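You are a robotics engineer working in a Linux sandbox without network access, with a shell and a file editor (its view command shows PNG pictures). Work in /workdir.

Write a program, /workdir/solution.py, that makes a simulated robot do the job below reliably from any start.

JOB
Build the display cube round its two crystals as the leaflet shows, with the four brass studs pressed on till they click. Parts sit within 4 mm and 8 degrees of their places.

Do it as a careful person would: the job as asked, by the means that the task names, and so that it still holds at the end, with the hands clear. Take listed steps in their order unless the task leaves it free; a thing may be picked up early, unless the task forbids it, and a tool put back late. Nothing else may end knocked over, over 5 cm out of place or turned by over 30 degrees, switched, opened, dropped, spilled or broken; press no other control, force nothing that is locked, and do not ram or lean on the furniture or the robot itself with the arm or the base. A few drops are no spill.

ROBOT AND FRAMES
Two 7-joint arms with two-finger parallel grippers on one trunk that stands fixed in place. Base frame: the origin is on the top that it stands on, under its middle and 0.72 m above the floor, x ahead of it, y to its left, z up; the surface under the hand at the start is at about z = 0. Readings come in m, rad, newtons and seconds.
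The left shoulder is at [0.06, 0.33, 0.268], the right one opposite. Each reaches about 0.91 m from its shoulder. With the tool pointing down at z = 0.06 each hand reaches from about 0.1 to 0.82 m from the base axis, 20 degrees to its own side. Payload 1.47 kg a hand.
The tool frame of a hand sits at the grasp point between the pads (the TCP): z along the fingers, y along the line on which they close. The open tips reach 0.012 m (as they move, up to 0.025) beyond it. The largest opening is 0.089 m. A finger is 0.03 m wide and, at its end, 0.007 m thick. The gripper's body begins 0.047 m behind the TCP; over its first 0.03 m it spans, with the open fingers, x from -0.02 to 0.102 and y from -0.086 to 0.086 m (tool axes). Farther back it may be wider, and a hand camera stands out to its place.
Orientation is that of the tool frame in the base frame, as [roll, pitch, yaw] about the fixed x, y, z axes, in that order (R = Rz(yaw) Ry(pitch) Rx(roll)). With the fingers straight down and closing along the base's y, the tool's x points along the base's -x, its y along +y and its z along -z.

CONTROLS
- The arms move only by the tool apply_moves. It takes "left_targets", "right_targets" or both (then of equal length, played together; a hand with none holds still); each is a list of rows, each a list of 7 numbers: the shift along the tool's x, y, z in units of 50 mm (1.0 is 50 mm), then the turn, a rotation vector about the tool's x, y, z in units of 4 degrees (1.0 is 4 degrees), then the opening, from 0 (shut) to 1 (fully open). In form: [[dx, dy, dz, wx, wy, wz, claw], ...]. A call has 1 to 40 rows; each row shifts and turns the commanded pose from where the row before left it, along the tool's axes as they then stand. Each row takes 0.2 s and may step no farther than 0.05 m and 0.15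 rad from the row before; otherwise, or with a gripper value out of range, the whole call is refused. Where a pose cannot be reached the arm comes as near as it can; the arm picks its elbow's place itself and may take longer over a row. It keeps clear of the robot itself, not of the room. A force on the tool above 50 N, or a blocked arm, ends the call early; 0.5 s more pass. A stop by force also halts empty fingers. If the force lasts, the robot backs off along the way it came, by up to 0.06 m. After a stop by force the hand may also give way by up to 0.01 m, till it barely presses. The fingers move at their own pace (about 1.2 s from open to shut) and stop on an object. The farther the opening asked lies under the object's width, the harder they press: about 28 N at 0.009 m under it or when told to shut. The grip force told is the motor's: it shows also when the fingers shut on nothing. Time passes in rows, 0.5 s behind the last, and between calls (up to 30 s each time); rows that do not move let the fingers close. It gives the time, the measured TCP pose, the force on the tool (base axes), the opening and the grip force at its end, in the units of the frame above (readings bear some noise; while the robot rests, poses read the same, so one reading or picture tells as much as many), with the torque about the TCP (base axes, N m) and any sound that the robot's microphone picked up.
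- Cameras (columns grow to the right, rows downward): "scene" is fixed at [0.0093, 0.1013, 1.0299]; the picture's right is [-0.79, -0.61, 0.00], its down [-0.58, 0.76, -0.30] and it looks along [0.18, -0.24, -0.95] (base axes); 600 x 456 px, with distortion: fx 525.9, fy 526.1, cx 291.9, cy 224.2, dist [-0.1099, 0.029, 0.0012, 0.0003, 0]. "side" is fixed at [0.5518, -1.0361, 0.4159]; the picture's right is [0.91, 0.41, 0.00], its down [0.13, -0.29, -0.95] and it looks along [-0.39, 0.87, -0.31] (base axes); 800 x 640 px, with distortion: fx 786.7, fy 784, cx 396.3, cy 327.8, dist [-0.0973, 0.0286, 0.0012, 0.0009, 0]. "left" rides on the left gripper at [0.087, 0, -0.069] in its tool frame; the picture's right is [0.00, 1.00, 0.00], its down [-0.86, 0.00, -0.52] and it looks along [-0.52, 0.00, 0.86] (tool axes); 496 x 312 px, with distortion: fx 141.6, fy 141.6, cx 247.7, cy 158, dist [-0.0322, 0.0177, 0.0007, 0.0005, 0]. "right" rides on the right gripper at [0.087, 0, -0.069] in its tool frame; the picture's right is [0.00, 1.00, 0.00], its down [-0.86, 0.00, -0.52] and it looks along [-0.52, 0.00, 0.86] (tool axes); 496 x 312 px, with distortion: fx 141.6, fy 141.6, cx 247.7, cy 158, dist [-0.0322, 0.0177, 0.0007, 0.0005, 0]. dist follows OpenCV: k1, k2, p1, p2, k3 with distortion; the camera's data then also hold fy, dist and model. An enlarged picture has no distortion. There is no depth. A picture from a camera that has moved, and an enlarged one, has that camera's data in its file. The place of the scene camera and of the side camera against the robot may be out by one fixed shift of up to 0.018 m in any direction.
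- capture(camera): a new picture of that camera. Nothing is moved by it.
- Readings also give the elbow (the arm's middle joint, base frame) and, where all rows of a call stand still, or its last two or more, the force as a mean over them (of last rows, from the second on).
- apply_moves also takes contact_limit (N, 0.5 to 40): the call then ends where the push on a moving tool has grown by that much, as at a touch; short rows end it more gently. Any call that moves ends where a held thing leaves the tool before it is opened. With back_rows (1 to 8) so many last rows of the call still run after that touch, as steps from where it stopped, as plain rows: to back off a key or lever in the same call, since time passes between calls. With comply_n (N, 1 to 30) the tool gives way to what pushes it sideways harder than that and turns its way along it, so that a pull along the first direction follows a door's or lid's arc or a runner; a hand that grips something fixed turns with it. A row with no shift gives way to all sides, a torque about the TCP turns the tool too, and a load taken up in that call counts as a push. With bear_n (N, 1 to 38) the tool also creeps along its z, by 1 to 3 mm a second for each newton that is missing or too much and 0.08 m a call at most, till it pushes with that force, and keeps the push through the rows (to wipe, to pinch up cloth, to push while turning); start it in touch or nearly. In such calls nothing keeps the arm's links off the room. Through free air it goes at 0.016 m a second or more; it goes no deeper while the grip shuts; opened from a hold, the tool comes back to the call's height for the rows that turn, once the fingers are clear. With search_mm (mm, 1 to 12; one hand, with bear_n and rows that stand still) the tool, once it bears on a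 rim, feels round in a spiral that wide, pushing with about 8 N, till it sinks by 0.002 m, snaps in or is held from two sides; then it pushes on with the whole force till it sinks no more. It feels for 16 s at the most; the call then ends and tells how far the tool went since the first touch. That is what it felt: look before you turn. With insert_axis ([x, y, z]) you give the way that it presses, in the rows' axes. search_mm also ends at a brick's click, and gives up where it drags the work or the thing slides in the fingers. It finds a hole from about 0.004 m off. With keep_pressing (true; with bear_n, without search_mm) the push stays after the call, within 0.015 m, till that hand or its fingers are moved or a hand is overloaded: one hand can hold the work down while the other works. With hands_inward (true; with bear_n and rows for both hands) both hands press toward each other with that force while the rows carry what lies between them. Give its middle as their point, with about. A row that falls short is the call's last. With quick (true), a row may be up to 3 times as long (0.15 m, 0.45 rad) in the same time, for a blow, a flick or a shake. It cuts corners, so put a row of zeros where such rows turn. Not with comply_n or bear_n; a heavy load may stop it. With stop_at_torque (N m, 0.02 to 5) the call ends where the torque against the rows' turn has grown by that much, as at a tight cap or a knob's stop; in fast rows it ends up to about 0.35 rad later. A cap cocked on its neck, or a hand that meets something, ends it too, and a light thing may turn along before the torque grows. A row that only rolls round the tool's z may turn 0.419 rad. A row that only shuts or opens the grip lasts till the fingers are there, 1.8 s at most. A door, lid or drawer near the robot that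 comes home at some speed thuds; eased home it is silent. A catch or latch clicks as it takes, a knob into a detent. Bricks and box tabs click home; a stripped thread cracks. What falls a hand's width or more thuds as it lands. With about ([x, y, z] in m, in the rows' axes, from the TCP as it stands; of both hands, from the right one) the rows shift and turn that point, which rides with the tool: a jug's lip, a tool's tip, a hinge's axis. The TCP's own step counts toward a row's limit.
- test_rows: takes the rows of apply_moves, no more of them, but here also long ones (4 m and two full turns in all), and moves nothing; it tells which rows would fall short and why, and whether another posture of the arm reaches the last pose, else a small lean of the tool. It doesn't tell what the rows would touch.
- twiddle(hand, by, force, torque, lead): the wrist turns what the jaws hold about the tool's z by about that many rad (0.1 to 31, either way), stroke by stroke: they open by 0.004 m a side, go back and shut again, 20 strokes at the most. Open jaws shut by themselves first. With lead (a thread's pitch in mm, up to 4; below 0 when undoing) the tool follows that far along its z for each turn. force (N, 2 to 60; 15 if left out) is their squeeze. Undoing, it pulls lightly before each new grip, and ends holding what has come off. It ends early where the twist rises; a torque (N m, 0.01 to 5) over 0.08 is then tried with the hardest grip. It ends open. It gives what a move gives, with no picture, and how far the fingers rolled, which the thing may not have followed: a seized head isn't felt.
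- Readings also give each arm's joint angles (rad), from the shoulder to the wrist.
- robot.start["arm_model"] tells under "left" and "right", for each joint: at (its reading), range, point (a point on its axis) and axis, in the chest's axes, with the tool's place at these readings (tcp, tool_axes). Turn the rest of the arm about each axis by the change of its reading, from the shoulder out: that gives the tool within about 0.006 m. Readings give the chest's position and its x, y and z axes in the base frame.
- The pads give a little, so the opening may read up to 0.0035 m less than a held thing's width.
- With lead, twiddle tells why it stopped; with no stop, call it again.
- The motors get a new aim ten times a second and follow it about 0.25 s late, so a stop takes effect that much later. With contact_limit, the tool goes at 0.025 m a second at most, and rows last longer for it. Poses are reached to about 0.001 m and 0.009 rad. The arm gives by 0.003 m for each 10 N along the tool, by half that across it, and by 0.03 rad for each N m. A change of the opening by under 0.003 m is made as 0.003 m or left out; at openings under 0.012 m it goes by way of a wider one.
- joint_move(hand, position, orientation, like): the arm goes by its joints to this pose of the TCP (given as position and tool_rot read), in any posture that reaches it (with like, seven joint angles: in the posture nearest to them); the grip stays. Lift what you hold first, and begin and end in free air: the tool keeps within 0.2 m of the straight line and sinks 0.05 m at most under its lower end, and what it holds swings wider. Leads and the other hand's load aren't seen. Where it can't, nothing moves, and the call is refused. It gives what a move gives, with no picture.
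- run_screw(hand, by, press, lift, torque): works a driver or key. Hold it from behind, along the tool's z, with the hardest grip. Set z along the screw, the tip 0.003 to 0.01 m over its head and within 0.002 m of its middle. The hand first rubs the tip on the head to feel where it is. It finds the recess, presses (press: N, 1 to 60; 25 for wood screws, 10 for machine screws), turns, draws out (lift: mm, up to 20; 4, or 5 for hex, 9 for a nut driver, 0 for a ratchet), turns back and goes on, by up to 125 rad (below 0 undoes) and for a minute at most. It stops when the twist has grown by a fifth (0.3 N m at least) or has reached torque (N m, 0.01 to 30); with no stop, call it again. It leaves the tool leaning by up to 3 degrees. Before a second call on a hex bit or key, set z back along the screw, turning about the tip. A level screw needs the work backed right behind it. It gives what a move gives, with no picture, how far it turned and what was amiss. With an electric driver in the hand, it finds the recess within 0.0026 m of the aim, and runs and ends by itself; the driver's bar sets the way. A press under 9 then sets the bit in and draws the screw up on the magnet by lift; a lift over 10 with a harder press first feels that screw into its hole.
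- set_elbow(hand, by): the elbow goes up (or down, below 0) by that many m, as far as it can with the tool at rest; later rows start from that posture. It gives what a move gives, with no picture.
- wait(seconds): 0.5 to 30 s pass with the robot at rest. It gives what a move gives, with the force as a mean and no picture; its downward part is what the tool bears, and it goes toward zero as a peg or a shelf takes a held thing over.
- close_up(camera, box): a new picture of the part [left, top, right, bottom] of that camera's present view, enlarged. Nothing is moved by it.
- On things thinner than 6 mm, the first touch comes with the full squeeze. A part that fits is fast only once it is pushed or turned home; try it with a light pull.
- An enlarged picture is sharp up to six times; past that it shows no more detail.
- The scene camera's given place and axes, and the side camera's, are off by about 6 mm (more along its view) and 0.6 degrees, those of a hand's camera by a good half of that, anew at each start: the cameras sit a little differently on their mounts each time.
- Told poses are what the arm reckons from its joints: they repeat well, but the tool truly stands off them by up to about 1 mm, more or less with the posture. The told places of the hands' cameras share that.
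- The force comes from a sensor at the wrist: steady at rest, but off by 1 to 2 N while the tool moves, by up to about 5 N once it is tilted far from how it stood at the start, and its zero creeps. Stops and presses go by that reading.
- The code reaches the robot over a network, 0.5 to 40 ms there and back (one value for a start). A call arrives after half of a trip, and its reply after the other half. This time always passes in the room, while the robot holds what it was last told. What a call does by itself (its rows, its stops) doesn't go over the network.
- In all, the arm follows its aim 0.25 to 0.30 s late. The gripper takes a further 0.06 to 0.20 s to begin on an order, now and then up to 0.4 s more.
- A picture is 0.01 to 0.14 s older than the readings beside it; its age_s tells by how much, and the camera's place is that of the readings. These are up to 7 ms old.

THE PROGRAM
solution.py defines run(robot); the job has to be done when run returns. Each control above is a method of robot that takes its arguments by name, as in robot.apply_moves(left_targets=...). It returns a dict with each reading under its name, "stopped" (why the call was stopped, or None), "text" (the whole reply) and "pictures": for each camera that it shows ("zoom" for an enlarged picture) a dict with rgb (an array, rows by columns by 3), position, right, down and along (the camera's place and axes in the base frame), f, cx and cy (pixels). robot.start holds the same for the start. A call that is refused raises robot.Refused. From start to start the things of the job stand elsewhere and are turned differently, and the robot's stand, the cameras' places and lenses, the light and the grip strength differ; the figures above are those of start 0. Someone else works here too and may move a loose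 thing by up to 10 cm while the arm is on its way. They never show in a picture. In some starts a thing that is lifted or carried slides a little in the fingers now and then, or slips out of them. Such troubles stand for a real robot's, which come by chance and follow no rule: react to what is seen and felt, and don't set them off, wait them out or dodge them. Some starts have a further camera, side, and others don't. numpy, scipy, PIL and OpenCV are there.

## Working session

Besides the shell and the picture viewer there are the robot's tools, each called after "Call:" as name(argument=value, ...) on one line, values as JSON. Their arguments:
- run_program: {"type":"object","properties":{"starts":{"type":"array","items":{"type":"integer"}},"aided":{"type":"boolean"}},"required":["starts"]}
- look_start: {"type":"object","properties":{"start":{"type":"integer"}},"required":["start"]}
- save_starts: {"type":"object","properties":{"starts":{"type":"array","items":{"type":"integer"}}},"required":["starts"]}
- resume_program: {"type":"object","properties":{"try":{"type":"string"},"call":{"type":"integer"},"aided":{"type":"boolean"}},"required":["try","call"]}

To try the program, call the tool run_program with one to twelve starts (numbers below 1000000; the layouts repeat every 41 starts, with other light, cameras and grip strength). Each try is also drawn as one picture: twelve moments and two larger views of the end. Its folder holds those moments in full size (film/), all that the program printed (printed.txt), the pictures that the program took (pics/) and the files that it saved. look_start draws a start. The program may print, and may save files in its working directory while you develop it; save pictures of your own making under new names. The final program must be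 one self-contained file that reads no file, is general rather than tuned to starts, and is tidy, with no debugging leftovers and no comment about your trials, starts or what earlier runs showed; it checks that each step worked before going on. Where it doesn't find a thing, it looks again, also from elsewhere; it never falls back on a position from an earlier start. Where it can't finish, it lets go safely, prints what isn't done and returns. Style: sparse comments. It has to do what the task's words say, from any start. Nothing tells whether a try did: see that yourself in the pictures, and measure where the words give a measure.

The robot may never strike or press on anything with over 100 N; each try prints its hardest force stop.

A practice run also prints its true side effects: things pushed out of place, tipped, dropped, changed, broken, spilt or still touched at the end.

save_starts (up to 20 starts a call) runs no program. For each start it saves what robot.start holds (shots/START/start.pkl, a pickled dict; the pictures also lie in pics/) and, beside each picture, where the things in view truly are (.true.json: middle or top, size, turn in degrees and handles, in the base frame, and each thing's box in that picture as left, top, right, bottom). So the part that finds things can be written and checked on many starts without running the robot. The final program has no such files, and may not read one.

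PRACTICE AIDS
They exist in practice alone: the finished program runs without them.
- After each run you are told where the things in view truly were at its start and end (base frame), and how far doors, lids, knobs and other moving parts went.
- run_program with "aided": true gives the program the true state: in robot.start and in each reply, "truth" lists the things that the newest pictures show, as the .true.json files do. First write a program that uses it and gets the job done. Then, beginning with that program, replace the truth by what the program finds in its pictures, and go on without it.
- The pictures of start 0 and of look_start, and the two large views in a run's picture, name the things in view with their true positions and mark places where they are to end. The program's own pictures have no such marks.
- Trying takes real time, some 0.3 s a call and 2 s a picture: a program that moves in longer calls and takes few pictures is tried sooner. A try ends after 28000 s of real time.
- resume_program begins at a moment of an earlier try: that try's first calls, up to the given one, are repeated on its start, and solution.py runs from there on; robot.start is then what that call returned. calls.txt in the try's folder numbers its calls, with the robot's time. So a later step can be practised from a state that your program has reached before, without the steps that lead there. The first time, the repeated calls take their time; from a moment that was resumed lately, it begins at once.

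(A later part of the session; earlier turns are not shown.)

```bash
cd /workdir && cat build.sh final.sh ed.py && cat src/i_job.py
```

```text
#!/bin/bash
cd /workdir; cat src/a_kin.py src/dbg.py $(LC_ALL=C ls src/[b-k]*_*.py) "$@" > solution.py; cp solution.py lib.py
#!/bin/bash
cd /workdir; cat src/a_kin.py $(LC_ALL=C ls src/[b-k]*_*.py) | grep -v '# DEBUG$' > ${1:-solution.py}
def sub(f,a,b,c=1):
    f='/workdir/src/'+{'A':'c_arm','B':'b_plan','K':'a_kin','V':'d_view','P':'e_parts','W':'f_world','S':'g_see','M':'h_move','F':'hh_find','J':'i_job','D':'dbg'}[f]+'.py'
    s=open(f).read(); assert s.count(a)>=1,(f,a); assert c==0 or s.count(a)==c,(f,a,s.count(a)); open(f,'w').write(s.replace(a,b))
K,B,A,V,P,W,S,M,F,J,D='KBAVPWSMFJD'


# ---------------------------------------------------------------- handling parts

class Load:
    def __init__(self, part, way, pose):
        self.part, self.way, self.pose, self.home = part, way, pose, part.pose
        self.across = 1 if way.grip.yaw == ALONG else 0  # the part's axis along which the fingers close
        self.box = self.view = self.taken = None  # a picture of it in the hand, and its pose then
        self.slide, self.fits = 0.0, False
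        self.turn = np.eye(4)  # how it is to stand in its place

    def tool_at(self, place, height, aside=(0, 0)):
        """The tool's pose with the part so far above its place, and beside it."""
        return moved(place.pose() @ flat(*aside) @ self.turn @ inv(self.pose), height * UP)


class Handler(Finder):
    def sight(self, arm, part):
        """Measures a loose part from where the hand is; tells whether it is there."""
        kind = part.kind
        view = arm.zoom(round_about(part.corners(), .012))
        turns = [0] if kind.round else np.radians(np.arange(-90, 90, 7.5) if kind is CLIP else [-4, -2, 0, 2, 4])
        reach, give = .012, (.003, .003, 1e-5, 1e-4, 1e-4, 1e-4 if kind.round else .06)
        if kind.upright_pane:
            reach, give = (.01, 0), (.003, 1e-4, 1e-5, 1e-4, .02, .06)
        if kind is LYING:
            reach, turns, give = 0, [0], (.0007, .003, .003, .03, .007, .007)
        _, pose = sweep(kind.shape, [view], part.pose, reach, .001, turns)
        pose, quality = fit(kind.shape, [view], pose, give)
        snap("sight " + kind.name, view, (kind.shape, pose))  # DEBUG
        log("  sight", kind.name, mm(pose), "off", mm(inv(part.pose) @ pose), round(_, 2), round(quality, 2), terr(kind, pose))  # DEBUG
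        if quality > .45:
            part.pose = pose
        return quality > .45

    def pick(self, parts, plan):
        """Takes up one of the parts as plan says; gives the arm and the rest of the plan."""
        for _ in range(5):
            part, way, *onward = plan(parts)
            parts, kind, arm = [part], part.kind, way.arm
            log("pick", kind.name, round(np.degrees(kind.lean)), arm.name, way.tilt, way.grip.width, round(way.opening - way.grip.width, 3), "relay" if onward[0] is not None else "", onward[1:], max(a.reply["time"] for a in self.arms))  # DEBUG
            self.send(arm, way.posture, way.opening)
            planned = part.pose
            if not self.sight(arm, part):
                arm.barred.append(planned @ way.tool)
                raise Lost(part)
            if norm(planned[:3, 3] - part.at) < .004 and norm(turn_between(planned, part.pose)) < .08:
                break
        goal = part.pose @ way.tool
        outside = moved(goal, way.away)
        if arm.glide(outside) and arm.glide(goal, contact_limit=6):
            arm.grip(0)
            if kind.round:
                part.pose = part.pose @ flat(0, 0, way.yaw - ACROSS)
            arm.load = Load(part, way, inv(arm.T) @ part.pose)
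        log("  gap", arm.gap, arm.force, mm(inv(goal) @ arm.T), arm.reply["stopped"])  # DEBUG
        if not (arm.load and arm.holding()):
            arm.load = None
            arm.barred.append(goal)
            arm.grip(way.opening)
            arm.glide(outside)
            raise Lost(part)
        self.centre_load(arm)
        arm.glide(outside, step=.012)
        log("  lifted", arm.gap, arm.force, arm.reply["stopped"])  # DEBUG
        self.confirm_hold(arm)
        mishap(self, arm, None)  # DEBUG
        return arm, *onward

    def centre_load(self, arm):
        """The fingers square the part up and centre it; the picture tells where along them it lies."""
        load = arm.load
        kind, side = load.part.kind, load.across
        pose = load.pose.copy()
        pose[1, 3] = 0
        axis = pose[:3, side] * np.sign(pose[1, side])
        if load.way.grip.yaw is not None or kind.round:
            pose[:3, :3] = rot(np.cross(axis, [0, 1, 0])) @ pose[:3, :3]
        load.box = arm.camera_at(arm.T).box_round(round_about(load.part.corners(), .008))
        load.view = arm.view(load.box)
        give = vec(.001, 1e-5 if kind.upright_pane else .001, 1e-5, 1e-4, 1e-4, 1e-4)
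        give[side] = .0005
        seen, quality = fit(kind.shape, [load.view], arm.T @ pose, give)
        snap("grip " + kind.name, load.view, (kind.shape, seen))  # DEBUG
        log("  grip", mm(inv(arm.T @ pose) @ seen), round(quality, 2), terr(kind, seen))  # DEBUG
        load.pose = inv(arm.T) @ seen if quality > .45 else pose
        load.taken = arm.T @ load.pose

    def check_load(self, arm):
        """Notes how far the part has slid in the fingers; of a pane it only tells whether it is as it was."""
        self.confirm_hold(arm)
        load = arm.load
        if load.part.kind is LYING:
            return self.check_swing(arm)
        view = arm.view(load.box)
        slide, alike = slide_between(load.part.kind.shape, load.taken, load.view, view)
        if alike > .3 and not load.part.kind.upright_pane:
            load.pose = inv(arm.T) @ moved(arm.T @ load.pose, (load.slide - slide) * UP)
            load.slide = slide
        if load.part.kind is TOP:
            self.check_turn(arm, view)
        snap("load " + load.part.kind.name, view, (load.part.kind.shape, arm.T @ load.pose))  # DEBUG
        log("  load", round(slide * 1e3, 1), round(alike, 2), arm.gap, terr(load.part.kind, arm.T @ load.pose))  # DEBUG
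        return alike > .45 and abs(slide) < .0012

    @staticmethod
    def check_turn(arm, view):
        """Notes how far the top pane has turned about its round knob."""
        pose = arm.T @ arm.load.pose
        _, seen = sweep(TOP.shape, [view], pose, 0, .001, np.radians(np.linspace(-20, 20, 81)))
        seen, quality = fit(TOP.shape, [view], seen, (.0005, .0005, .001, .01, .01, .02))
        turn = yaw_of(inv(pose) @ seen)
        log("  turn", mm(inv(pose) @ seen), round(quality, 2))  # DEBUG
        if quality > .6 and abs(turn) > .012:
            arm.load.pose = arm.load.pose @ flat(0, 0, turn)

    @staticmethod
    def check_swing(arm):
        """Measures a pane that hangs by its tabs and may have swung about them; tells whether it was seen."""
        shape, pose, hinge = LYING.shape, arm.T @ arm.load.pose, frame(TABS.hold * UP)
        view = arm.zoom(round_about(put(pose, shape.corners), .04))
        starts = [pose @ hinge @ frame(R=rot([0, swing, 0])) @ inv(hinge) for swing in np.linspace(-.6, .6, 61)]
        _, seen = max((sweep(shape, [view], start, .002, .001, axes=(1, 2)) for start in starts), key=lambda f: f[0])
        seen, quality = fit(shape, [view], seen, (.002, .0005, .002, .01, .02, .01))
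        snap("swing", view, (shape, seen))  # DEBUG
        log("  swing", mm(inv(pose) @ seen), round(quality, 2), terr(LYING, seen))  # DEBUG
        if quality > .5:
            arm.load.pose = inv(arm.T) @ seen
        return quality > .5

    def check_foot(self, arm):
        """Measures the foot of a pane that hangs from the fingers."""
        kind, pose = arm.load.part.kind, arm.T @ arm.load.pose
        shape, ends = foot_shape(kind), put(pose, np.outer([-.5, .5], [0, kind.body[0][1], 0]))
        view = arm.zoom(ends[[np.argmin(norm(ends - put(arm.T, arm.eye[:3, 3])))]])
        _, seen = sweep(shape, [view], pose, (.001, .009), .0005)
        seen, quality = fit(shape, [view], seen, (.0005, .002, 1e-5, 1e-5, 1e-5, 1e-5), (.001, .0007))
        snap("foot " + kind.name, view, (shape, seen))  # DEBUG
        log("  foot", mm(inv(pose) @ seen), round(quality, 2), terr(kind, seen))  # DEBUG
        if quality > .5:
            arm.load.pose = inv(arm.T) @ seen

    def bring(self, arm, target, any_turn=False, tilt=None):
        """Carries the load to above its place; gives the way in and out there."""
        load = arm.load
        grip, part = load.way.grip, load.part
        self.make_room(arm)
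        yaws, tilt = self.yaws(None if any_turn else grip.yaw), load.way.tilt if tilt is None else tilt
        way = self.way(arm, part, target, grip, yaws, tilt) or self.way(arm, part, target, grip, yaws, tilt, TIGHT)
        if not way:
            raise Stuck(f"the {part.kind.name} can't be brought to its place")
        self.travel(arm, way.posture)
        load.turn = flat(0, 0, way.yaw - (ACROSS if part.kind.round else load.way.yaw))
        return way

    def let_go(self, arm, way):
        load = arm.load
        arm.press(arm.T, 1)
        self.confirm_hold(arm)
        load.part.pose = arm.T @ load.pose
        arm.grip(way.opening)
        arm.load = None
        arm.glide(moved(arm.aim, way.away), step=.012)

    def set_down(self, arm, spot):
        part = arm.load.part
        way = self.bring(arm, spot, any_turn=not part.kind.upright_pane)
        self.check_load(arm)
        goal = spot @ arm.load.turn @ inv(arm.load.pose)
        arm.glide(moved(goal, (.026 if part.kind.upright_pane else .008) * UP), contact_limit=6)
        arm.glide(moved(goal, -.005 * UP), step=.001, contact_limit=3)
        log("  set down", mm(inv(spot @ arm.load.turn) @ arm.T @ arm.load.pose), arm.force, arm.reply["stopped"])  # DEBUG
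        self.let_go(arm, way)
        part.pose = flat(*part.at[:2], yaw_of(part.pose), spot[2, 3])

    def stand_up(self, part):
        """Turns a fallen part toward upright, about the line on which the fingers close, and sets it down."""
        arm, spot, tilt = self.pick([part], lambda _: self.turn_plan(part))
        way = self.bring(arm, spot, True, tilt)
        self.confirm_hold(arm)
        goal = spot @ way.tool
        goal = moved(goal, -put(goal @ arm.load.pose, part.kind.shape.corners)[:, 2].min() * UP)
        arm.glide(moved(goal, .012 * UP), contact_limit=6)
        arm.glide(moved(goal, -.005 * UP), step=.001, contact_limit=3)
        log("  stood", mm(inv(goal) @ arm.T), arm.force, arm.reply["stopped"])  # DEBUG
        snap("stood", arm.view(arm.load.box), (part.kind.shape, arm.T @ arm.load.pose))  # DEBUG
        self.let_go(arm, way)
        part.pose = flat(*part.at[:2])
        raise Lost(part)

    def shove(self, part):
        """Pushes a small part that no hand can take toward the open; failing that, allows the failed grips again."""
        stroke = part.kind.base in SMALL and self.shove_plan(part)
        if not stroke:
            if not any(arm.shunned or arm.barred for arm in self.arms):
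                raise Trouble(f"no hand can take the {part.kind.name}")
            for arm in self.arms:
                arm.shunned, arm.barred = [], []
            return
        arm, posture, start, stop, end = stroke
        log("shove", part.kind.name, arm.name, mm(part.pose), mm(start), mm(stop))  # DEBUG
        self.send(arm, posture, 0)
        if arm.glide(start, contact_limit=5) and arm.glide(stop, step=.004, contact_limit=6):
            part.pose = moved(part.pose, end - part.at)
            arm.glide(moved(stop, .004 * unit((start - stop)[:3, 3])))
        arm.barred.append(start)
        log("  shoved", mm(arm.T), arm.force, arm.reply["stopped"])  # DEBUG
        arm.glide(moved(arm.aim, .06 * UP), step=.012)
        raise Lost(part)

    def put_aside(self, arm):
        """Sets the load down again: a pane in its slot, anything else on an open spot or where it came from."""
        load = arm.load
        for spot in ([] if load.part.kind.upright_pane else self.free_spots(load.part)) + [load.home]:
            try:
                return self.set_down(arm, spot)
            except (Stuck, NoWay):
                continue
        raise Trouble(f"there is nowhere to put the {load.part.kind.name}")

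    @staticmethod
    def lay_down(arm):
        """Lowers the load where it is till it touches, and lets go."""
        arm.glide(moved(arm.T, -arm.T[2, 3] * UP), step=.01, contact_limit=3)
        arm.load.part.pose, arm.load = arm.T @ arm.load.pose, None
        arm.grip(arm.gap + .012)

    def withdraw(self, arm):
        self.rise(arm)
        self.make_room(arm.other)


# ---------------------------------------------------------------- the job

class Place:
    """Where one part belongs: on the part of another place, or midway between several."""

    def __init__(self, kind, bases, offset):
        self.kind, self.bases, self.offset = kind, bases, offset
        self.part, self.clicked = None, False

    def holds(self, part):
        off = inv(self.pose()) @ part.pose
        square = lean_of(off) < .04 and (self.kind.round or abs(wrap(yaw_of(off), np.pi)) < .12)
        return part.kind is self.kind and norm(off[:2, 3]) < .004 and abs(off[2, 3]) < .004 and square

    def pose(self):
        poses = [base.part.pose @ self.offset for base in self.bases]
        at = np.array([T[:3, 3] for T in poses])
        if len(poses) == 1:
            return flat(*at[0, :2], yaw_of(poses[0]), at[0, 2])
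        along = at[2:].mean(0) - at[:2].mean(0)
        return flat(*at.mean(0)[:2], np.arctan2(along[1], along[0]), at[:, 2].mean())


class Job(Handler):
    def __init__(self, robot):
        super().__init__(robot)
        self.ground = ground = Place(PLINTH, [], None)
        self.unseated = None
        sides = [Place(SIDE, [ground], flat(x, 0, 0, FLOOR)) for x in (-SIDE_X, SIDE_X)]
        clips = [Place(CLIP, [side], flat(0, y, 0, PANE_HEIGHT)) for side in sides for y in (-TAB_Y, TAB_Y)]
        self.places = [Place(TALL, [ground], flat(-RING_X, RING_Y, 0, FLOOR)),
                       Place(SQUAT, [ground], flat(RING_X, RING_Y, 0, FLOOR)),
                       Place(MIRROR, [ground], flat(0, BACK_Y, np.pi / 2, FLOOR)), *sides, *clips,
                       Place(TOP, clips, flat(0, 0, 0, CLIP_BODY)),
                       *[Place(STUD, [clip], flat(0, 0, 0, CLIP_BODY + GLASS)) for clip in clips]]

    def measure(self, part, view, reach):
        """Measures the plinth, or a part that is already on it; tells whether it was seen."""
        kind, screens, windows = part.kind, self.screens(part), (.0015, .001, .0007)
        give = {PLINTH: vec(.001, .001, 1e-5, 1e-5, 1e-5, .005), SIDE: vec(.0005, .001, 1e-5, 1e-5, .015, .005),
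                CLIP: vec(.002, .002, 1e-5, 1e-5, 1e-5, .02), TOP: vec(.002, .002, .001, .005, .005, .01)
                }.get(kind, vec(.001, .001, .001, .01, .01, 1e-5 if kind.round else .01))
        if kind.upright_pane and abs(put(inv(part.pose), view.T[:3, 3])[0]) < .03:
            give[1], reach = 1e-5, (reach, 0)
        pose, quality = fit(kind.shape, [view], part.pose, give, windows, screens)
        _, start = sweep(kind.shape, [view], part.pose, reach, .001, screens=screens)
        other, merit = fit(kind.shape, [view], start, give, windows, screens)
        if merit > quality + .12:
            pose, quality = other, merit
        snap("measure " + kind.name, view, (kind.shape, pose))  # DEBUG
        log("  measure", kind.name, mm(inv(self.the(PLINTH).pose) @ pose), round(quality, 2), terr(kind, pose))  # DEBUG
        if quality > .4:
            self.shift(part, pose)
        return quality > .4

    def measure_bases(self, arm, place):
        view = arm.zoom(round_about(np.vstack([base.part.corners() for base in place.bases]), .005))
        for base in place.bases:
            self.measure(base.part, view, .003)

    def height_left(self, arm, place):
        self.confirm_hold(arm)
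        log("  at", mm(inv(place.pose() @ arm.load.turn) @ arm.T @ arm.load.pose), arm.force, arm.gap)  # DEBUG
        return (arm.T @ arm.load.pose)[2, 3] - place.pose()[2, 3]

    def feel_foot(self, arm, place):
        """Touches both ends of the channel with a pane's foot, which tells how the pane hangs in the fingers."""
        load, depth, aside, touches = arm.load, place.kind.depth, .012, []
        arm.glide(moved(arm.aim, max(depth + .045 - self.height_left(arm, place), 0) * UP))
        height = depth + .045
        for along in (-aside, aside):
            arm.glide(load.tool_at(place, height, (0, along)), contact_limit=6)
            arm.glide(load.tool_at(place, depth - .008, (0, along)), step=.0015, contact_limit=3)
            touches.append(self.height_left(arm, place))
            height = touches[0] + .013
            arm.glide(load.tool_at(place, touches[-1] + .013, (0, along)))
        turn = (touches[0] - touches[1]) / (place.kind.body[0][1] - 2 * aside + .004)
        grip = frame(load.way.grip.hold * UP)
        swing = frame(R=rot([turn * (abs(turn) > .012) * np.sign(load.turn[0, 0]), 0, 0]))
        load.pose = load.pose @ grip @ swing @ inv(grip) @ frame((depth - np.mean(touches)) * UP)
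        load.view, load.taken = arm.view(load.box), arm.T @ load.pose
        log("  felt", np.round(touches, 4), round(np.degrees(turn), 1), terr(place.kind, load.taken))  # DEBUG

    def lower_pane(self, arm, place):
        """Lowers a pane into its channel, moving away from an end that it comes down on."""
        load, depth, along = arm.load, place.kind.depth, 0.0
        for n, across in enumerate(.001 * vec(0, 0, -1, 1, 0, -1, 1, 0, -1, 1)):
            if not self.check_load(arm) or n in (4, 7):
                self.feel_foot(arm, place)
                along = 0.0
            arm.glide(load.tool_at(place, depth + .018, (across, along)), contact_limit=6)
            self.check_foot(arm)
            self.measure_bases(arm, place)
            arm.settle(load.tool_at(place, depth + .016, (across, along)))
            mouth = place.pose()[:3, 3] + depth * UP
            unburdened, hanging = arm.force, arm.twist_about(mouth)
            arm.glide(load.tool_at(place, -.003, (across, along)), step=.001, contact_limit=3)
            arm.bear_down(load.tool_at(place, 0, (across, along)), 4, unburdened)
            if self.height_left(arm, place) < depth - .009:
                return True
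            twist = (arm.twist_about(mouth) - hanging) @ place.pose()[:3, 0]
            along -= .0012 * np.sign(twist) * (abs(twist) > .04)
            log("  MISSED", twist, along)  # DEBUG
            arm.glide(moved(arm.aim, .03 * UP), step=.005)
        return False

    def lower_part(self, arm, place):
        """Lowers a part into its ring or onto its tab or pins, trying round about if it doesn't go down."""
        load, kind = arm.load, place.kind
        play, rest = .0035 if kind is STUD else .002, np.inf

        def short():
            if self.height_left(arm, place) > play:
                self.check_load(arm)
            return self.height_left(arm, place)

        for aside in .0013 * vec([0, 0], [0, 0], [0, 1], [0, -1], [1, 0], [-1, 0], [0, 2], [0, -2], [2, 0], [-2, 0]):
            self.check_load(arm)
            arm.glide(load.tool_at(place, kind.depth + .018, aside), contact_limit=6)
            self.check_load(arm)
            self.measure_bases(arm, place)
            arm.settle(load.tool_at(place, kind.depth + .016, aside))
            unburdened, goal = arm.force, load.tool_at(place, -.003, aside)
            arm.glide(goal, step=.001, contact_limit=3)
            if short() < kind.depth - .002 or kind in SMALL:
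                for force in (4, 7):
                    goal = arm.bear_down(goal, force, unburdened)
                if short() > play + .001 and kind in SMALL:
                    arm.feel_in(10)
                before, rest = rest, short()
                if rest < play + .002 * (abs(rest - before) < .0007):  # the same depth twice may be its seat, too
                    return True
            log("  MISSED")  # DEBUG
            arm.glide(moved(arm.aim, .015 * UP), step=.005)
        return False

    def fit_in(self, arm, place):
        part, plinth = arm.load.part, self.the(PLINTH)
        kind = part.kind
        way = self.bring(arm, place.pose())
        if not self.measure(plinth, arm.zoom(plinth.corners()), .006):
            arm.shunned.append(way.posture)
            raise Lost(plinth)
        arm.heard = ""
        if not (self.lower_pane if kind.upright_pane else self.lower_part)(arm, place):
            arm.glide(arm.load.tool_at(place, kind.lift), step=.012)
            raise Stuck(f"the {kind.name} doesn't go in")
        self.let_go(arm, way)
        part.kind, part.pose = place.kind, moved(part.pose, (place.pose()[2, 3] - part.at[2]) * UP)
        place.clicked = "snap" in arm.heard
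        if not self.measure(part, arm.zoom(round_about(part.corners(), .01)), .003) and not kind.upright_pane:
            raise Lost(part)
        self.finish(arm, part, place)

    def finish(self, arm, part, place):
        if part.kind.upright_pane:
            self.inspect(arm, part, place)
        if part.kind is STUD and not place.clicked:
            self.click_home(arm, part)
        part.placed, place.part = True, part

    def inspect(self, arm, pane, place):
        """Looks at a pane from the side, to see that it stands square in its channel and where along it."""
        plinth = self.the(PLINTH)
        sides = [down(yaw_of(pane.pose) + askew + side, tilt)
                 for askew, tilt, side in product((0, .4, -.4), (0, .3, -.3), (0, np.pi))]
        goals = [frame(pane.at + .06 * UP - R @ vec(-.025, 0, .135), R) for R in sides]
        found = self.space(arm, .012).postures(goals, arm.q)
        if not found:
            return
        self.send(arm, min(found, key=lambda f: f[2] + .05 * f[0])[1])
        self.measure(plinth, arm.zoom(plinth.corners()), .003)
        view, shape, screens = arm.zoom(round_about(pane.corners(), .015)), pane.kind.shape, self.screens()
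        seat = place.pose() @ flat(0, 0, np.pi * (abs(wrap(yaw_of(pane.pose) - yaw_of(place.pose()))) > 1))
        pose, quality = fit(shape, [view], seat, (.0003, .002, 1e-5, 1e-5, .015, .005), screens=screens)
        turns, give = np.radians(range(-14, 15, 2)), (.0003, .002, .002, .03, .01, .005)
        _, start = sweep(shape, [view], moved(seat, .011 * UP), .012, .002, turns, screens, (1, 2))
        other, merit = fit(shape, [view], start, give, (.003, .002, .001, .0007), screens)
        snap("inspect", view, (shape, pose))  # DEBUG
        log("  inspect", mm(inv(seat) @ pose), round(quality, 2), terr(pane.kind, pose), mm(inv(seat) @ other), round(merit, 2))  # DEBUG
        if merit > max(quality + .15, .45) and (lean_of(other) > .05 or other[2, 3] > seat[2, 3] + .005):
            pane.pose = other
            raise Stuck(f"the {pane.kind.name} isn't down in its channel")
        if quality > .4:
            pane.pose = pose

    def click_home(self, arm, stud):
        """Presses the stud on with the shut fingertips."""
        R, above, arm.heard = arm.aim[:3, :3], arm.aim, ""
        for _ in range(2):
            pose = frame(stud.at + STUD.height * UP - R @ fingertip(R), R)
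            arm.grip(0)
            arm.glide(moved(pose, .012 * UP))
            arm.glide(moved(pose, -.004 * UP), step=.002, contact_limit=4)
            log("  touch", mm(inv(pose) @ arm.T), arm.force)  # DEBUG
            for force in (7, 13, 19, 25, 31, 36):
                arm.press(pose, force)
                log("  press", force, mm(inv(pose) @ arm.T), arm.force)  # DEBUG
                if "snap" in arm.heard:
                    break
            arm.press(pose, 1)
            arm.glide(above)
            arm.grip(.04)
            self.measure(stud, arm.zoom(round_about(stud.corners(), .01)), .003)
            if "snap" in arm.heard:
                return
        raise Stuck("the stud doesn't click")

    def fetch(self, place):
        """Takes up a part for this place, or does what has to come before that."""
        target = place.pose()
        loose = [p for p in self.every(place.kind) if not p.placed]
        loose.sort(key=lambda p: (p.kind is not LYING, norm(p.at - target[:3, 3])))
        fallen = [p for p in loose if p.kind.lean]
        if place.holds(loose[0]) and loose[0] is not self.unseated:
            _, way, _ = self.plan(loose[:1], target)
            self.send(way.arm, way.posture, way.opening)
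            self.finish(way.arm, loose[0], place)
        elif fallen:
            self.stand_up(fallen[0])
        else:
            arm, spot = self.pick(loose, lambda parts: self.plan(parts, target))
            arm.load.fits = spot is None
            if spot is not None:
                self.set_down(arm, spot)

    def clear_site(self):
        """Moves a small part that the walls would put out of reach to an open spot; tells whether there was one."""
        for part in self.every(CLIP) + self.every(STUD):
            self.parts.append(Part(CUBE, self.the(PLINTH).pose))
            spots = [] if part.kind.lean or self.in_reach(part, TIGHT) else self.free_spots(part)
            self.parts.pop()
            if spots and self.in_reach(part, AWKWARD):
                self.set_down(*self.pick([part], lambda _: self.shift_plan(part, spots)))
                return True
        return False

    def hints(self, part, place):
        """Where a part that has just been lost is likely to be."""
        near = part.kind is place.kind and norm((part.at - place.pose()[:3, 3])[:2]) < .03
        return [place.pose()] if near else [part.pose] if part.kind.base in SMALL else []

    def step(self, place):
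        arm = next((a for a in self.arms if a.load), None)
        if self.lost and (arm is None or self.lost[0].kind is PLINTH):
            self.find_again(self.hints(self.lost[0], place))
        elif arm and (self.lost or not arm.load.fits):
            self.put_aside(arm)
        elif arm:
            self.fit_in(arm, place)
        elif all(part.placed for part in self.every(place.kind)):
            self.look_for(place.kind)
        else:
            try:
                if not (place.kind in (TALL, MIRROR) and self.clear_site()):
                    self.fetch(place)
            except OutOfReach as trouble:
                self.shove(trouble.part)

    def build(self):
        self.prepare()
        self.ground.part = self.the(PLINTH)
        self.places = self.places[:CUT]  # DEBUG
        for place in self.places:
            doom(self.robot, place)  # DEBUG
            for _ in range(24):
                try:
                    self.step(place)
                except Lost as trouble:
                    log("LOST", trouble)  # DEBUG
                    tell(self.robot, trouble.part.kind.name)  # DEBUG
                    self.lost += [trouble.part] * (trouble.part not in self.lost)
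                except Stuck:
                    log("TROUBLE", __import__("sys").exc_info()[1])  # DEBUG
                    self.unseated = min(self.every(place.kind), key=lambda p: norm(p.at - place.pose()[:3, 3]))
                    for arm in self.arms:
                        if arm.load:
                            arm.load.fits = False
                except (NoWay, self.robot.Refused):
                    log("TROUBLE", __import__("sys").exc_info()[1])  # DEBUG
                    continue
                if place.part:
                    break
            else:
                raise Trouble(f"the {place.kind.name} doesn't get to its place")

    def stand_back(self):
        """Sets down what a hand still holds and takes both hands away."""
        for arm in sorted(self.arms, key=lambda a: a.load is None):
            for action in (self.put_aside, self.lay_down, self.withdraw):
                try:
                    if arm.load or action == self.withdraw:
                        action(arm)
                except (Trouble, self.robot.Refused) as trouble:
                    print(trouble)


def run(robot):
    robot = Spy(robot)  # DEBUG
    job = Job(robot)
    try:
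        job.build()
    except Exception as trouble:
        print("stopped:", trouble)
        log(__import__("traceback").format_exc())  # DEBUG
    job.stand_back()
    left = [place.kind.name for place in job.places if place.part is None]
    print("not done: " + ", ".join(left) if left else "the cube is built")
```

```bash
cd /workdir && cat src/f_world.py src/h_move.py
```

```text
# ---------------------------------------------------------------- the work place

# tool: the tool in the part's frame; away: the straight way out from there; posture: the arm at that way's far end.
Way = namedtuple("Way", "cost arm grip yaw tilt tool away opening posture")
ROOMY, TIGHT, AWKWARD = range(3)  # how little room a plan makes do with
STEEP = (0, .2, -.2, .35, -.35, .5, -.5, .65, -.65, .8, .95, 1.1)


class Bench:
    """The robot, the things round it, and the ways to reach them."""

    def __init__(self, robot):
        self.robot = robot
        self.arms = left, right = [Arm(robot, name) for name in HANDS]
        left.other, right.other = right, left
        shoulders = [arm.kin.shoulder for arm in self.arms]
        left.stand = right.stand = self.stand = stand_blocks(shoulders)
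        left.guard = right.guard = guard_balls(shoulders)
        self.parts, self.lost, self.builders = [], [], []
        self.rng = np.random.default_rng(0)

    def every(self, kind):
        return [p for p in self.parts if p.kind.base is kind]

    def the(self, kind):
        return next(iter(self.every(kind)), None)

    def holder(self, part):
        return next((arm for arm in self.arms if arm.load and arm.load.part is part), None)

    def shift(self, part, pose):
        """Notes a part's new pose; what is built on the plinth goes along with that."""
        change, part.pose = pose @ inv(part.pose), pose
        for p in self.parts if part.kind is PLINTH else ():
            p.pose = change @ p.pose if p.placed else p.pose

    def blinds(self, view, posture=None):
        """The robot as balls that may hide things from this camera."""
        balls = [[.006 - .224 * z, 0, .1 + z, .034] for z in np.arange(0, .7, .03)]
        balls += [[-.14, 0, .8, .09], [0, 0, .02, .056], [0, 0, .07, .05]]
        balls += [[x, 0, .1, .036] for x in (-.07, -.035, .03, .055)]
        for arm in self.arms:
            x, y, _ = arm.kin.shoulder
            balls += [[x, y, z, .051] for z in np.arange(.02, .17, .02)] + [[x - .065, y, .025, .04]]
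            balls += [[*at, .014] for at in circle(.051, 0, x, y, n=16)]
            balls += list((arm.body(posture)[:len(LINK)] if arm is view.arm else arm.body()) + [0, 0, 0, .008])
            if arm.load:
                load, T = arm.load.part.kind.balls(), view.tool if arm is view.arm else arm.T
                balls += list(np.c_[put(T @ arm.load.pose, load[:, :3]), load[:, 3] + .005])
        balls = np.array(balls)
        return balls[norm(balls[:, :3] - view.T[:3, 3]) > balls[:, 3] + .01]

    def walls(self):
        """Bounds the work place, which lies before the leaflet: what is behind and beside it is kept clear of."""
        blocks = [block(frame(), (-1.35, 0, 0), (2, 6, 4))]
        if self.the(SHEET) is None:
            return blocks + [block(frame(), (1.6, 0, 0), (2, 6, 4)), block(frame(), (0, 1.47, 0), (6, 2, 4))]
        T = self.the(SHEET).pose
        left = min(-.6, put(inv(T), self.arms[0].kin.shoulder)[0] - .14)
        return blocks + [block(T, (0, 1.1, 0), (6, 2, 4)), block(T, (left - 1, 0, 0), (2, 6, 4)),
                         block(T, (1.66, 0, 0), (2, 3, .32)), block(T, (1.55, 0, 0), (2, .26, .62))]

    def obstacles(self, without=None, above=0.0):
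        blocks = [b for p in self.parts if p is not without and not self.holder(p) for b in p.blocks()] + self.walls()
        return [b for b in blocks if inv(b[0])[2, 3] + np.abs(b[0][:3, 2]) @ b[1] > above]

    def resting(self, arm):
        """A folded posture, turned as far out of the other arm's way as the room allows."""
        q = np.tile(vec(0, -.5, 0, 1.9, 0, 1.74, 0), (9, 1))
        q[:, 0] = np.linspace(-1.2, .4, 9)
        space = Space(arm, self.obstacles(), MAX_GAP, alone=True)
        return q[np.argmax(np.minimum(space.room(q), .012))]

    def way(self, arm, part, pose, grip, yaws, tilt, level=ROOMY):
        """The best way for this hand to come in on the part standing at pose, or None."""
        if norm(pose[:2, 3] - arm.kin.shoulder[:2]) > .9:
            return None
        things, other = self.obstacles(part, pose[2, 3] + grip.tips - .001), self.resting(arm.other)
        tools = np.array([grasp(grip, yaw, tilt) for yaw in yaws])
        allowed = arm.allows(pose @ tools)
        for slack in ([.016], [.009], [.007] + [.046] * (part.kind is STUD))[level]:
            opening = grip.width + slack
            space = Space(arm, things, opening, margin=.004 if level == ROOMY else .0015, other=other)
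            if slack > .02:  # fingers that come in wide may shut a little way into a guarded zone
                for gap in (grip.width, grip.width + slack / 2):
                    shut = Space(arm, things, gap, margin=0)
                    shut.guard = arm.guard - [0, 0, 0, .006]
                    allowed &= shut.hand_room(pose @ tools) > 0
            free = np.flatnonzero((space.hand_room(pose @ tools) > 0) & allowed)
            for i, q, cost in space.postures(pose @ tools[free], arm.q)[:10]:
                goal = pose @ tools[free[i]]
                slanted = [-goal[:3, 2]] if abs(tilt) > .25 and pose[2, 3] < .005 else []
                for direction in [UP] + slanted:
                    away = part.kind.lift * direction
                    outside = space.slide(q, moved(goal, away))
                    if outside is not None and all(np.abs(outside - bad).max() > .3 for bad in arm.shunned):
                        return Way(cost, arm, grip, yaws[free[i]], tilt, tools[free[i]], away, opening, outside)
        return None

    @staticmethod
    def yaws(yaw, level=ROOMY):
        return np.linspace(0, 2 * np.pi, (12, 36, 72)[level], False) if yaw is None else [yaw, yaw + np.pi]

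    def carry_plan(self, part, target, arms, level, relay=False):
        """The best way to pick the part such that the same grip can also set it down at target."""
        kind, best, price = part.kind, None, np.inf
        for tilt in STEEP if relay or (level == AWKWARD and kind is not LYING) else kind.tilts:
            for arm in arms:
                for rank, grip in enumerate([*kind.grips, *(kind.spare_grips if relay else ())]):
                    extra = 2 * abs(tilt) + .5 * rank
                    pick = extra + .4 < price and self.way(arm, part, part.pose, grip, self.yaws(grip.yaw, level),
                                                           tilt, level)
                    if not pick or pick.cost + extra + .2 > price:
                        continue
                    place = self.way(arm, part, target, grip, self.yaws(None if relay else grip.yaw), tilt,
                                     min(level, TIGHT))
                    if place and pick.cost + place.cost + extra < price:
                        best, price = pick, pick.cost + place.cost + extra
        return best

    def free_spots(self, part):
        """Open places on the table, first those that a hand can come to in the most ways."""
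        x, y = np.meshgrid(np.arange(-.42, .48, .02), np.arange(-.5, -.14, .02))
        spots = put(self.the(SHEET).pose, np.c_[x.ravel(), y.ravel(), np.full(x.size, .004)])
        things = self.obstacles(part)
        room = np.min([distance(b, spots) for b in things + self.stand], 0) - part.kind.radius
        folded = np.min([norm(spots[:, :2] - at) for at in ([0, 0], *[a.kin.shoulder[:2] for a in self.arms])], 0)
        worth = np.minimum(room, .06) + .3 * np.minimum(folded, .22) - .05 * norm(spots - self.the(PLINTH).at)
        chosen = []
        for k in np.argsort(-worth):
            if room[k] > .02 and len(chosen) < 12 and all(norm(spots[k] - spots[c]) > .05 for c in chosen):
                chosen.append(k)
        turns = [down(yaw, tilt) for yaw in self.yaws(None)[::2] for tilt in (-.3, 0, .5, .9)]
        spaces = [Space(arm, things, .05, other=self.resting(arm.other)) for arm in self.builders]
        for k in chosen:
            goals = [frame(spots[k] + .03 * UP, R) for R in turns]
            ways = {i for space in spaces for i, _, _ in space.postures(goals, self.resting(self.arms[0]))}
            worth[k] += .15 * len(ways) / len(turns)
        return [flat(*spots[k, :2]) for k in sorted(chosen, key=lambda k: -worth[k])[:6]]

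    def in_reach(self, part, level):
        return any(self.way(arm, part, part.pose, grip, self.yaws(grip.yaw, level), tilt, level)
                   for tilt in STEEP for arm in self.arms for grip in [*part.kind.grips, *part.kind.spare_grips])

    def relay_plan(self, part, target, level):
        """For a part that no one grip can bring to its place: a way to pick it, and a spot to take it from anew."""
        home = part.pose
        for spot in self.free_spots(part) if self.in_reach(part, level) else ():
            part.pose = spot
            onward = self.carry_plan(part, target, self.builders, level)
            part.pose = home
            pick = onward and self.carry_plan(part, spot, self.arms, level, relay=True)
            if pick:
                return pick, spot
        return None, None

    def plan(self, parts, target):
        """One of the parts, a way to pick it, and the spot where it must first be set down, if any."""
        for level in (ROOMY, TIGHT, AWKWARD):
            for part in parts:
                pick = self.carry_plan(part, target, self.builders, level)
                if pick:
                    return part, pick, None
            for part in parts:
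                pick, spot = (None, None) if part.kind.upright_pane else self.relay_plan(part, target, level)
                if pick:
                    return part, pick, spot
        raise OutOfReach(parts[0])

    def shift_plan(self, part, spots):
        """The part, a way to pick it, and one of the spots to take it to."""
        for level in (ROOMY, TIGHT, AWKWARD):
            for spot in spots:
                pick = self.carry_plan(part, spot, self.arms, level, relay=True)
                if pick:
                    return part, pick, spot
        raise OutOfReach(part)

    def turn_plan(self, part):
        """A way to pick a fallen part, and a spot and tilt of the hand at which it will be nearer to upright."""
        (grip,), spots = part.kind.grips, self.free_spots(part)
        tilts = np.linspace(0 if grip.corner else -.42, 1.08, 7)
        turns = {(a, np.clip(b - a, -part.kind.lean, part.kind.lean)) for a in tilts for b in tilts if a != b}
        for start, turn in sorted(turns, key=lambda t: (-round(abs(t[1]), 3), t[1] < 0, abs(t[0]))):
            for level, arm in [(level, arm) for level in (ROOMY, TIGHT, AWKWARD) for arm in self.builders]:
                yaws = self.yaws(None, level) if part.kind.round else [np.pi * (turn < 0)]
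                pick = self.way(arm, part, part.pose, grip, yaws, start, level)
                for spot in spots[:3] if pick else ():
                    if self.way(arm, part, spot, grip, self.yaws(None), start + turn):
                        return part, pick, spot, start + turn
        raise OutOfReach(part)

    def shove_plan(self, part):
        """A stroke of the shut fingertips that pushes a part toward the open: arm, posture above it, start and end."""
        others, radius = self.obstacles(part, part.at[2] + .002), part.kind.radius
        trails = part.at + circle(1, 0, n=16)[:, None] * np.linspace(0, .07, 8)[:, None]
        low, high = (np.min([distance(b, trails + z * UP) for b in others + self.stand], 0) for z in (.008, .08))
        worth = np.minimum(low, .04) + np.minimum(high, .12)
        worth[np.minimum.accumulate(low, 1) < min(low[0, 0], radius) - .001] = 0
        gains = worth[:, 2:] - worth[0, 0] - .1 * norm(trails[:, 2:] - part.at)
        turns = [down(yaw, tilt) for tilt in STEEP for yaw in self.yaws(None, TIGHT)]
        tools = np.array([frame(.003 * UP - R @ fingertip(R), R) for R in turns])
        for aside, k in product((0, .005, -.005), np.argsort(-gains.max(1))[:np.sum(gains.max(1) > 0)]):
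            end = trails[k, 2 + gains[k].argmax()]
            heading = unit(end - part.at)
            points = np.linspace(part.at - (radius + .018) * heading, end - .018 * heading, 6)
            strokes = np.array([frame(p + aside * np.cross(UP, heading)) @ tools for p in points])
            askew = np.abs(np.sin(2 * np.arcsin((tools[:, :3, 1] @ heading).clip(-1, 1))))
            for arm in self.arms:
                before, during = (Space(arm, things, 0, margin=.0015, other=self.resting(arm.other))
                                  for things in (others + part.blocks(), others))
                room = np.min([before.hand_room(strokes[0]), *map(during.hand_room, strokes)], 0)
                free = np.flatnonzero((room > 0) & arm.allows(strokes[0]))
                free = free[np.argsort(askew[free] + lean_of(-tools[free].T))[:30]]
                for i, q, _ in sorted(before.postures(strokes[0, free], arm.q), key=lambda f: f[2] + .05 * f[0])[:10]:
                    start, stop = strokes[[0, -1], free[i]]
                    above, there = before.slide(q, moved(start, .06 * UP)), during.slide(q, stop)
                    if above is None or there is None:
                        continue
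                    if during.slide(there, moved(stop, .06 * UP)) is not None:
                        return arm, above, start, stop, end
        return None


# ---------------------------------------------------------------- moving about

class Mover(Bench):
    def space(self, arm, margin):
        load = None
        if arm.load:
            load = arm.load.part.kind.balls()
            load[:, :3] = put(arm.load.pose, load[:, :3])
        return Space(arm, self.obstacles(arm.load and arm.load.part), load=load, margin=margin)

    def confirm_hold(self, arm):
        if arm.load and not arm.holding():
            part, arm.load = arm.load.part, None
            part.pose = flat(*arm.T[:2, 3])
            log("  DROPPED", part.kind.name, mm(arm.T), arm.reply["stopped"])  # DEBUG
            raise Lost(part)

    def travel(self, arm, posture):
        """Takes the arm, with what it holds, to this posture by a clear route."""
        for _ in range(4):
            path = (self.space(arm, .012).route(arm.q, posture, self.rng)
                    or self.space(arm, .006).route(arm.q, posture, self.rng))
            if path is None:
                break
            mishap(self, arm, path)  # DEBUG
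            there = arm.swing(path, self.space(arm, .006))
            self.confirm_hold(arm)
            if there:
                return
        arm.shunned.append(posture)
        raise NoWay(f"the {arm.name} arm finds no way")

    def rise(self, arm):
        """Takes the hand straight up from among the things, as far as that is clear."""
        for height in (.2, .16, .12):
            goal = moved(arm.T, (height - arm.T[2, 3]) * UP)
            if height > arm.T[2, 3] + .01 and self.space(arm, 0).slide(arm.q, goal) is not None:
                arm.glide(goal)
                return

    def make_room(self, arm):
        rest = self.resting(arm.other)
        if np.abs(arm.other.q - rest).max() > .2:
            if Space(arm.other, []).room(rest)[0] < .01:
                self.travel(arm, self.resting(arm))
            self.travel(arm.other, rest)

    def send(self, arm, posture, gap=MAX_GAP):
        """Takes an empty hand to a posture; first its fingers are set, where nothing is in their way."""
        self.make_room(arm)
        swept = np.vstack([hand_balls(g) for g in np.linspace(arm.gap, gap, 7)])
        if Space.apart(put(arm.T, swept[None, :, :3]), swept[:, 3], self.obstacles())[0] < .004:
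            self.rise(arm)
        if abs(gap - arm.claw * MAX_GAP) > .0005:
            arm.grip(gap)
        self.travel(arm, posture)

    def stations(self, arm):
        """Postures from which the camera sees the plinth from all round, from near and far."""
        space = Space(arm, self.obstacles(), MAX_GAP, margin=.012, other=self.resting(arm.other))
        near, over, far = (0, vec(.05, 0, .085)), (.6, vec(0, 0, .15)), (.3, vec(-.05, 0, .29))
        chosen = []
        for k, first in enumerate((near, over, far, near, over, near, far, over)):
            goals = [frame(self.the(PLINTH).at + (RIM + rise) * UP - R @ back, R)
                     for tilt, back in (first, near, over) for rise in (0, .04)
                     for R in [down(k * np.pi / 4 + d, tilt) for d in (0, .3, -.3)]]
            found = space.postures(goals, chosen[-1] if chosen else arm.q)
            chosen += [min(found, key=lambda f: f[2] + .1 * f[0])[1]] if found else []
        return chosen

    def calibrate(self, arm):
        """Finds how the hand's camera sits on its mount, by looking at the plinth from several sides."""
        plinth = self.the(PLINTH)
        stations = self.stations(arm)
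        if len(stations) < 4:
            return
        sights, known, height = [], plinth.pose, 0.0
        for k, posture in enumerate(sorted(stations, key=lambda q: q[6])):
            self.send(arm, posture)
            view = arm.zoom(round_about(plinth.corners(), .012))
            pose, quality = seek_plinth(view, moved(plinth.pose, height * UP))
            snap("cal", view, (PLINTH.shape, pose))  # DEBUG
            log("cal", arm.name, mm(pose), round(quality, 2))  # DEBUG
            if quality > .7:
                sights.append((view, match(PLINTH.shape, view, pose, .001)))
                plinth.pose, height = flat(*pose[:2, 3], yaw_of(pose)), pose[2, 3]
            elif k > len(sights) or len(stations) == 4:
                raise Lost(plinth)
        spread = vec(.004, .004, .006, .008, .008, .008, .01, .01, .001, .002, .002, .05)

        def errors(x):
            pose, mount = plinth.pose @ nudge(x[6:] * spread[6:]), nudge(x[:6] * spread[:6])
            return np.concatenate([.3 * x] + [.3 * misfit(v, pose, m, v.told @ mount) for v, m in sights])

        best = least_squares(errors, np.zeros(12), loss="soft_l1", f_scale=.5)
        log("mount", best.x * spread * 1e3, np.median(np.abs(best.fun)) / .3, np.percentile(np.abs(best.fun), 90) / .3)  # DEBUG
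        if np.percentile(np.abs(best.fun), 85) > .3 * 1.6:
            raise Lost(plinth)
        arm.mount = best.x[:6] * spread[:6]
        seen = plinth.pose @ nudge(best.x[6:] * spread[6:])
        shift = seen[:3, 3] - known[:3, 3]
        if not self.builders or norm(shift) > .005:
            shift[:2] = 0
        arm.bias = arm.bias + shift
        arm.T, arm.aim = moved(arm.T, -shift), moved(arm.aim, -shift)
        plinth.pose = flat(*(seen[:3, 3] - shift)[:2], yaw_of(seen))
        log("bias", arm.bias * 1e3, mm(plinth.pose))  # DEBUG
        self.builders.append(arm)
```

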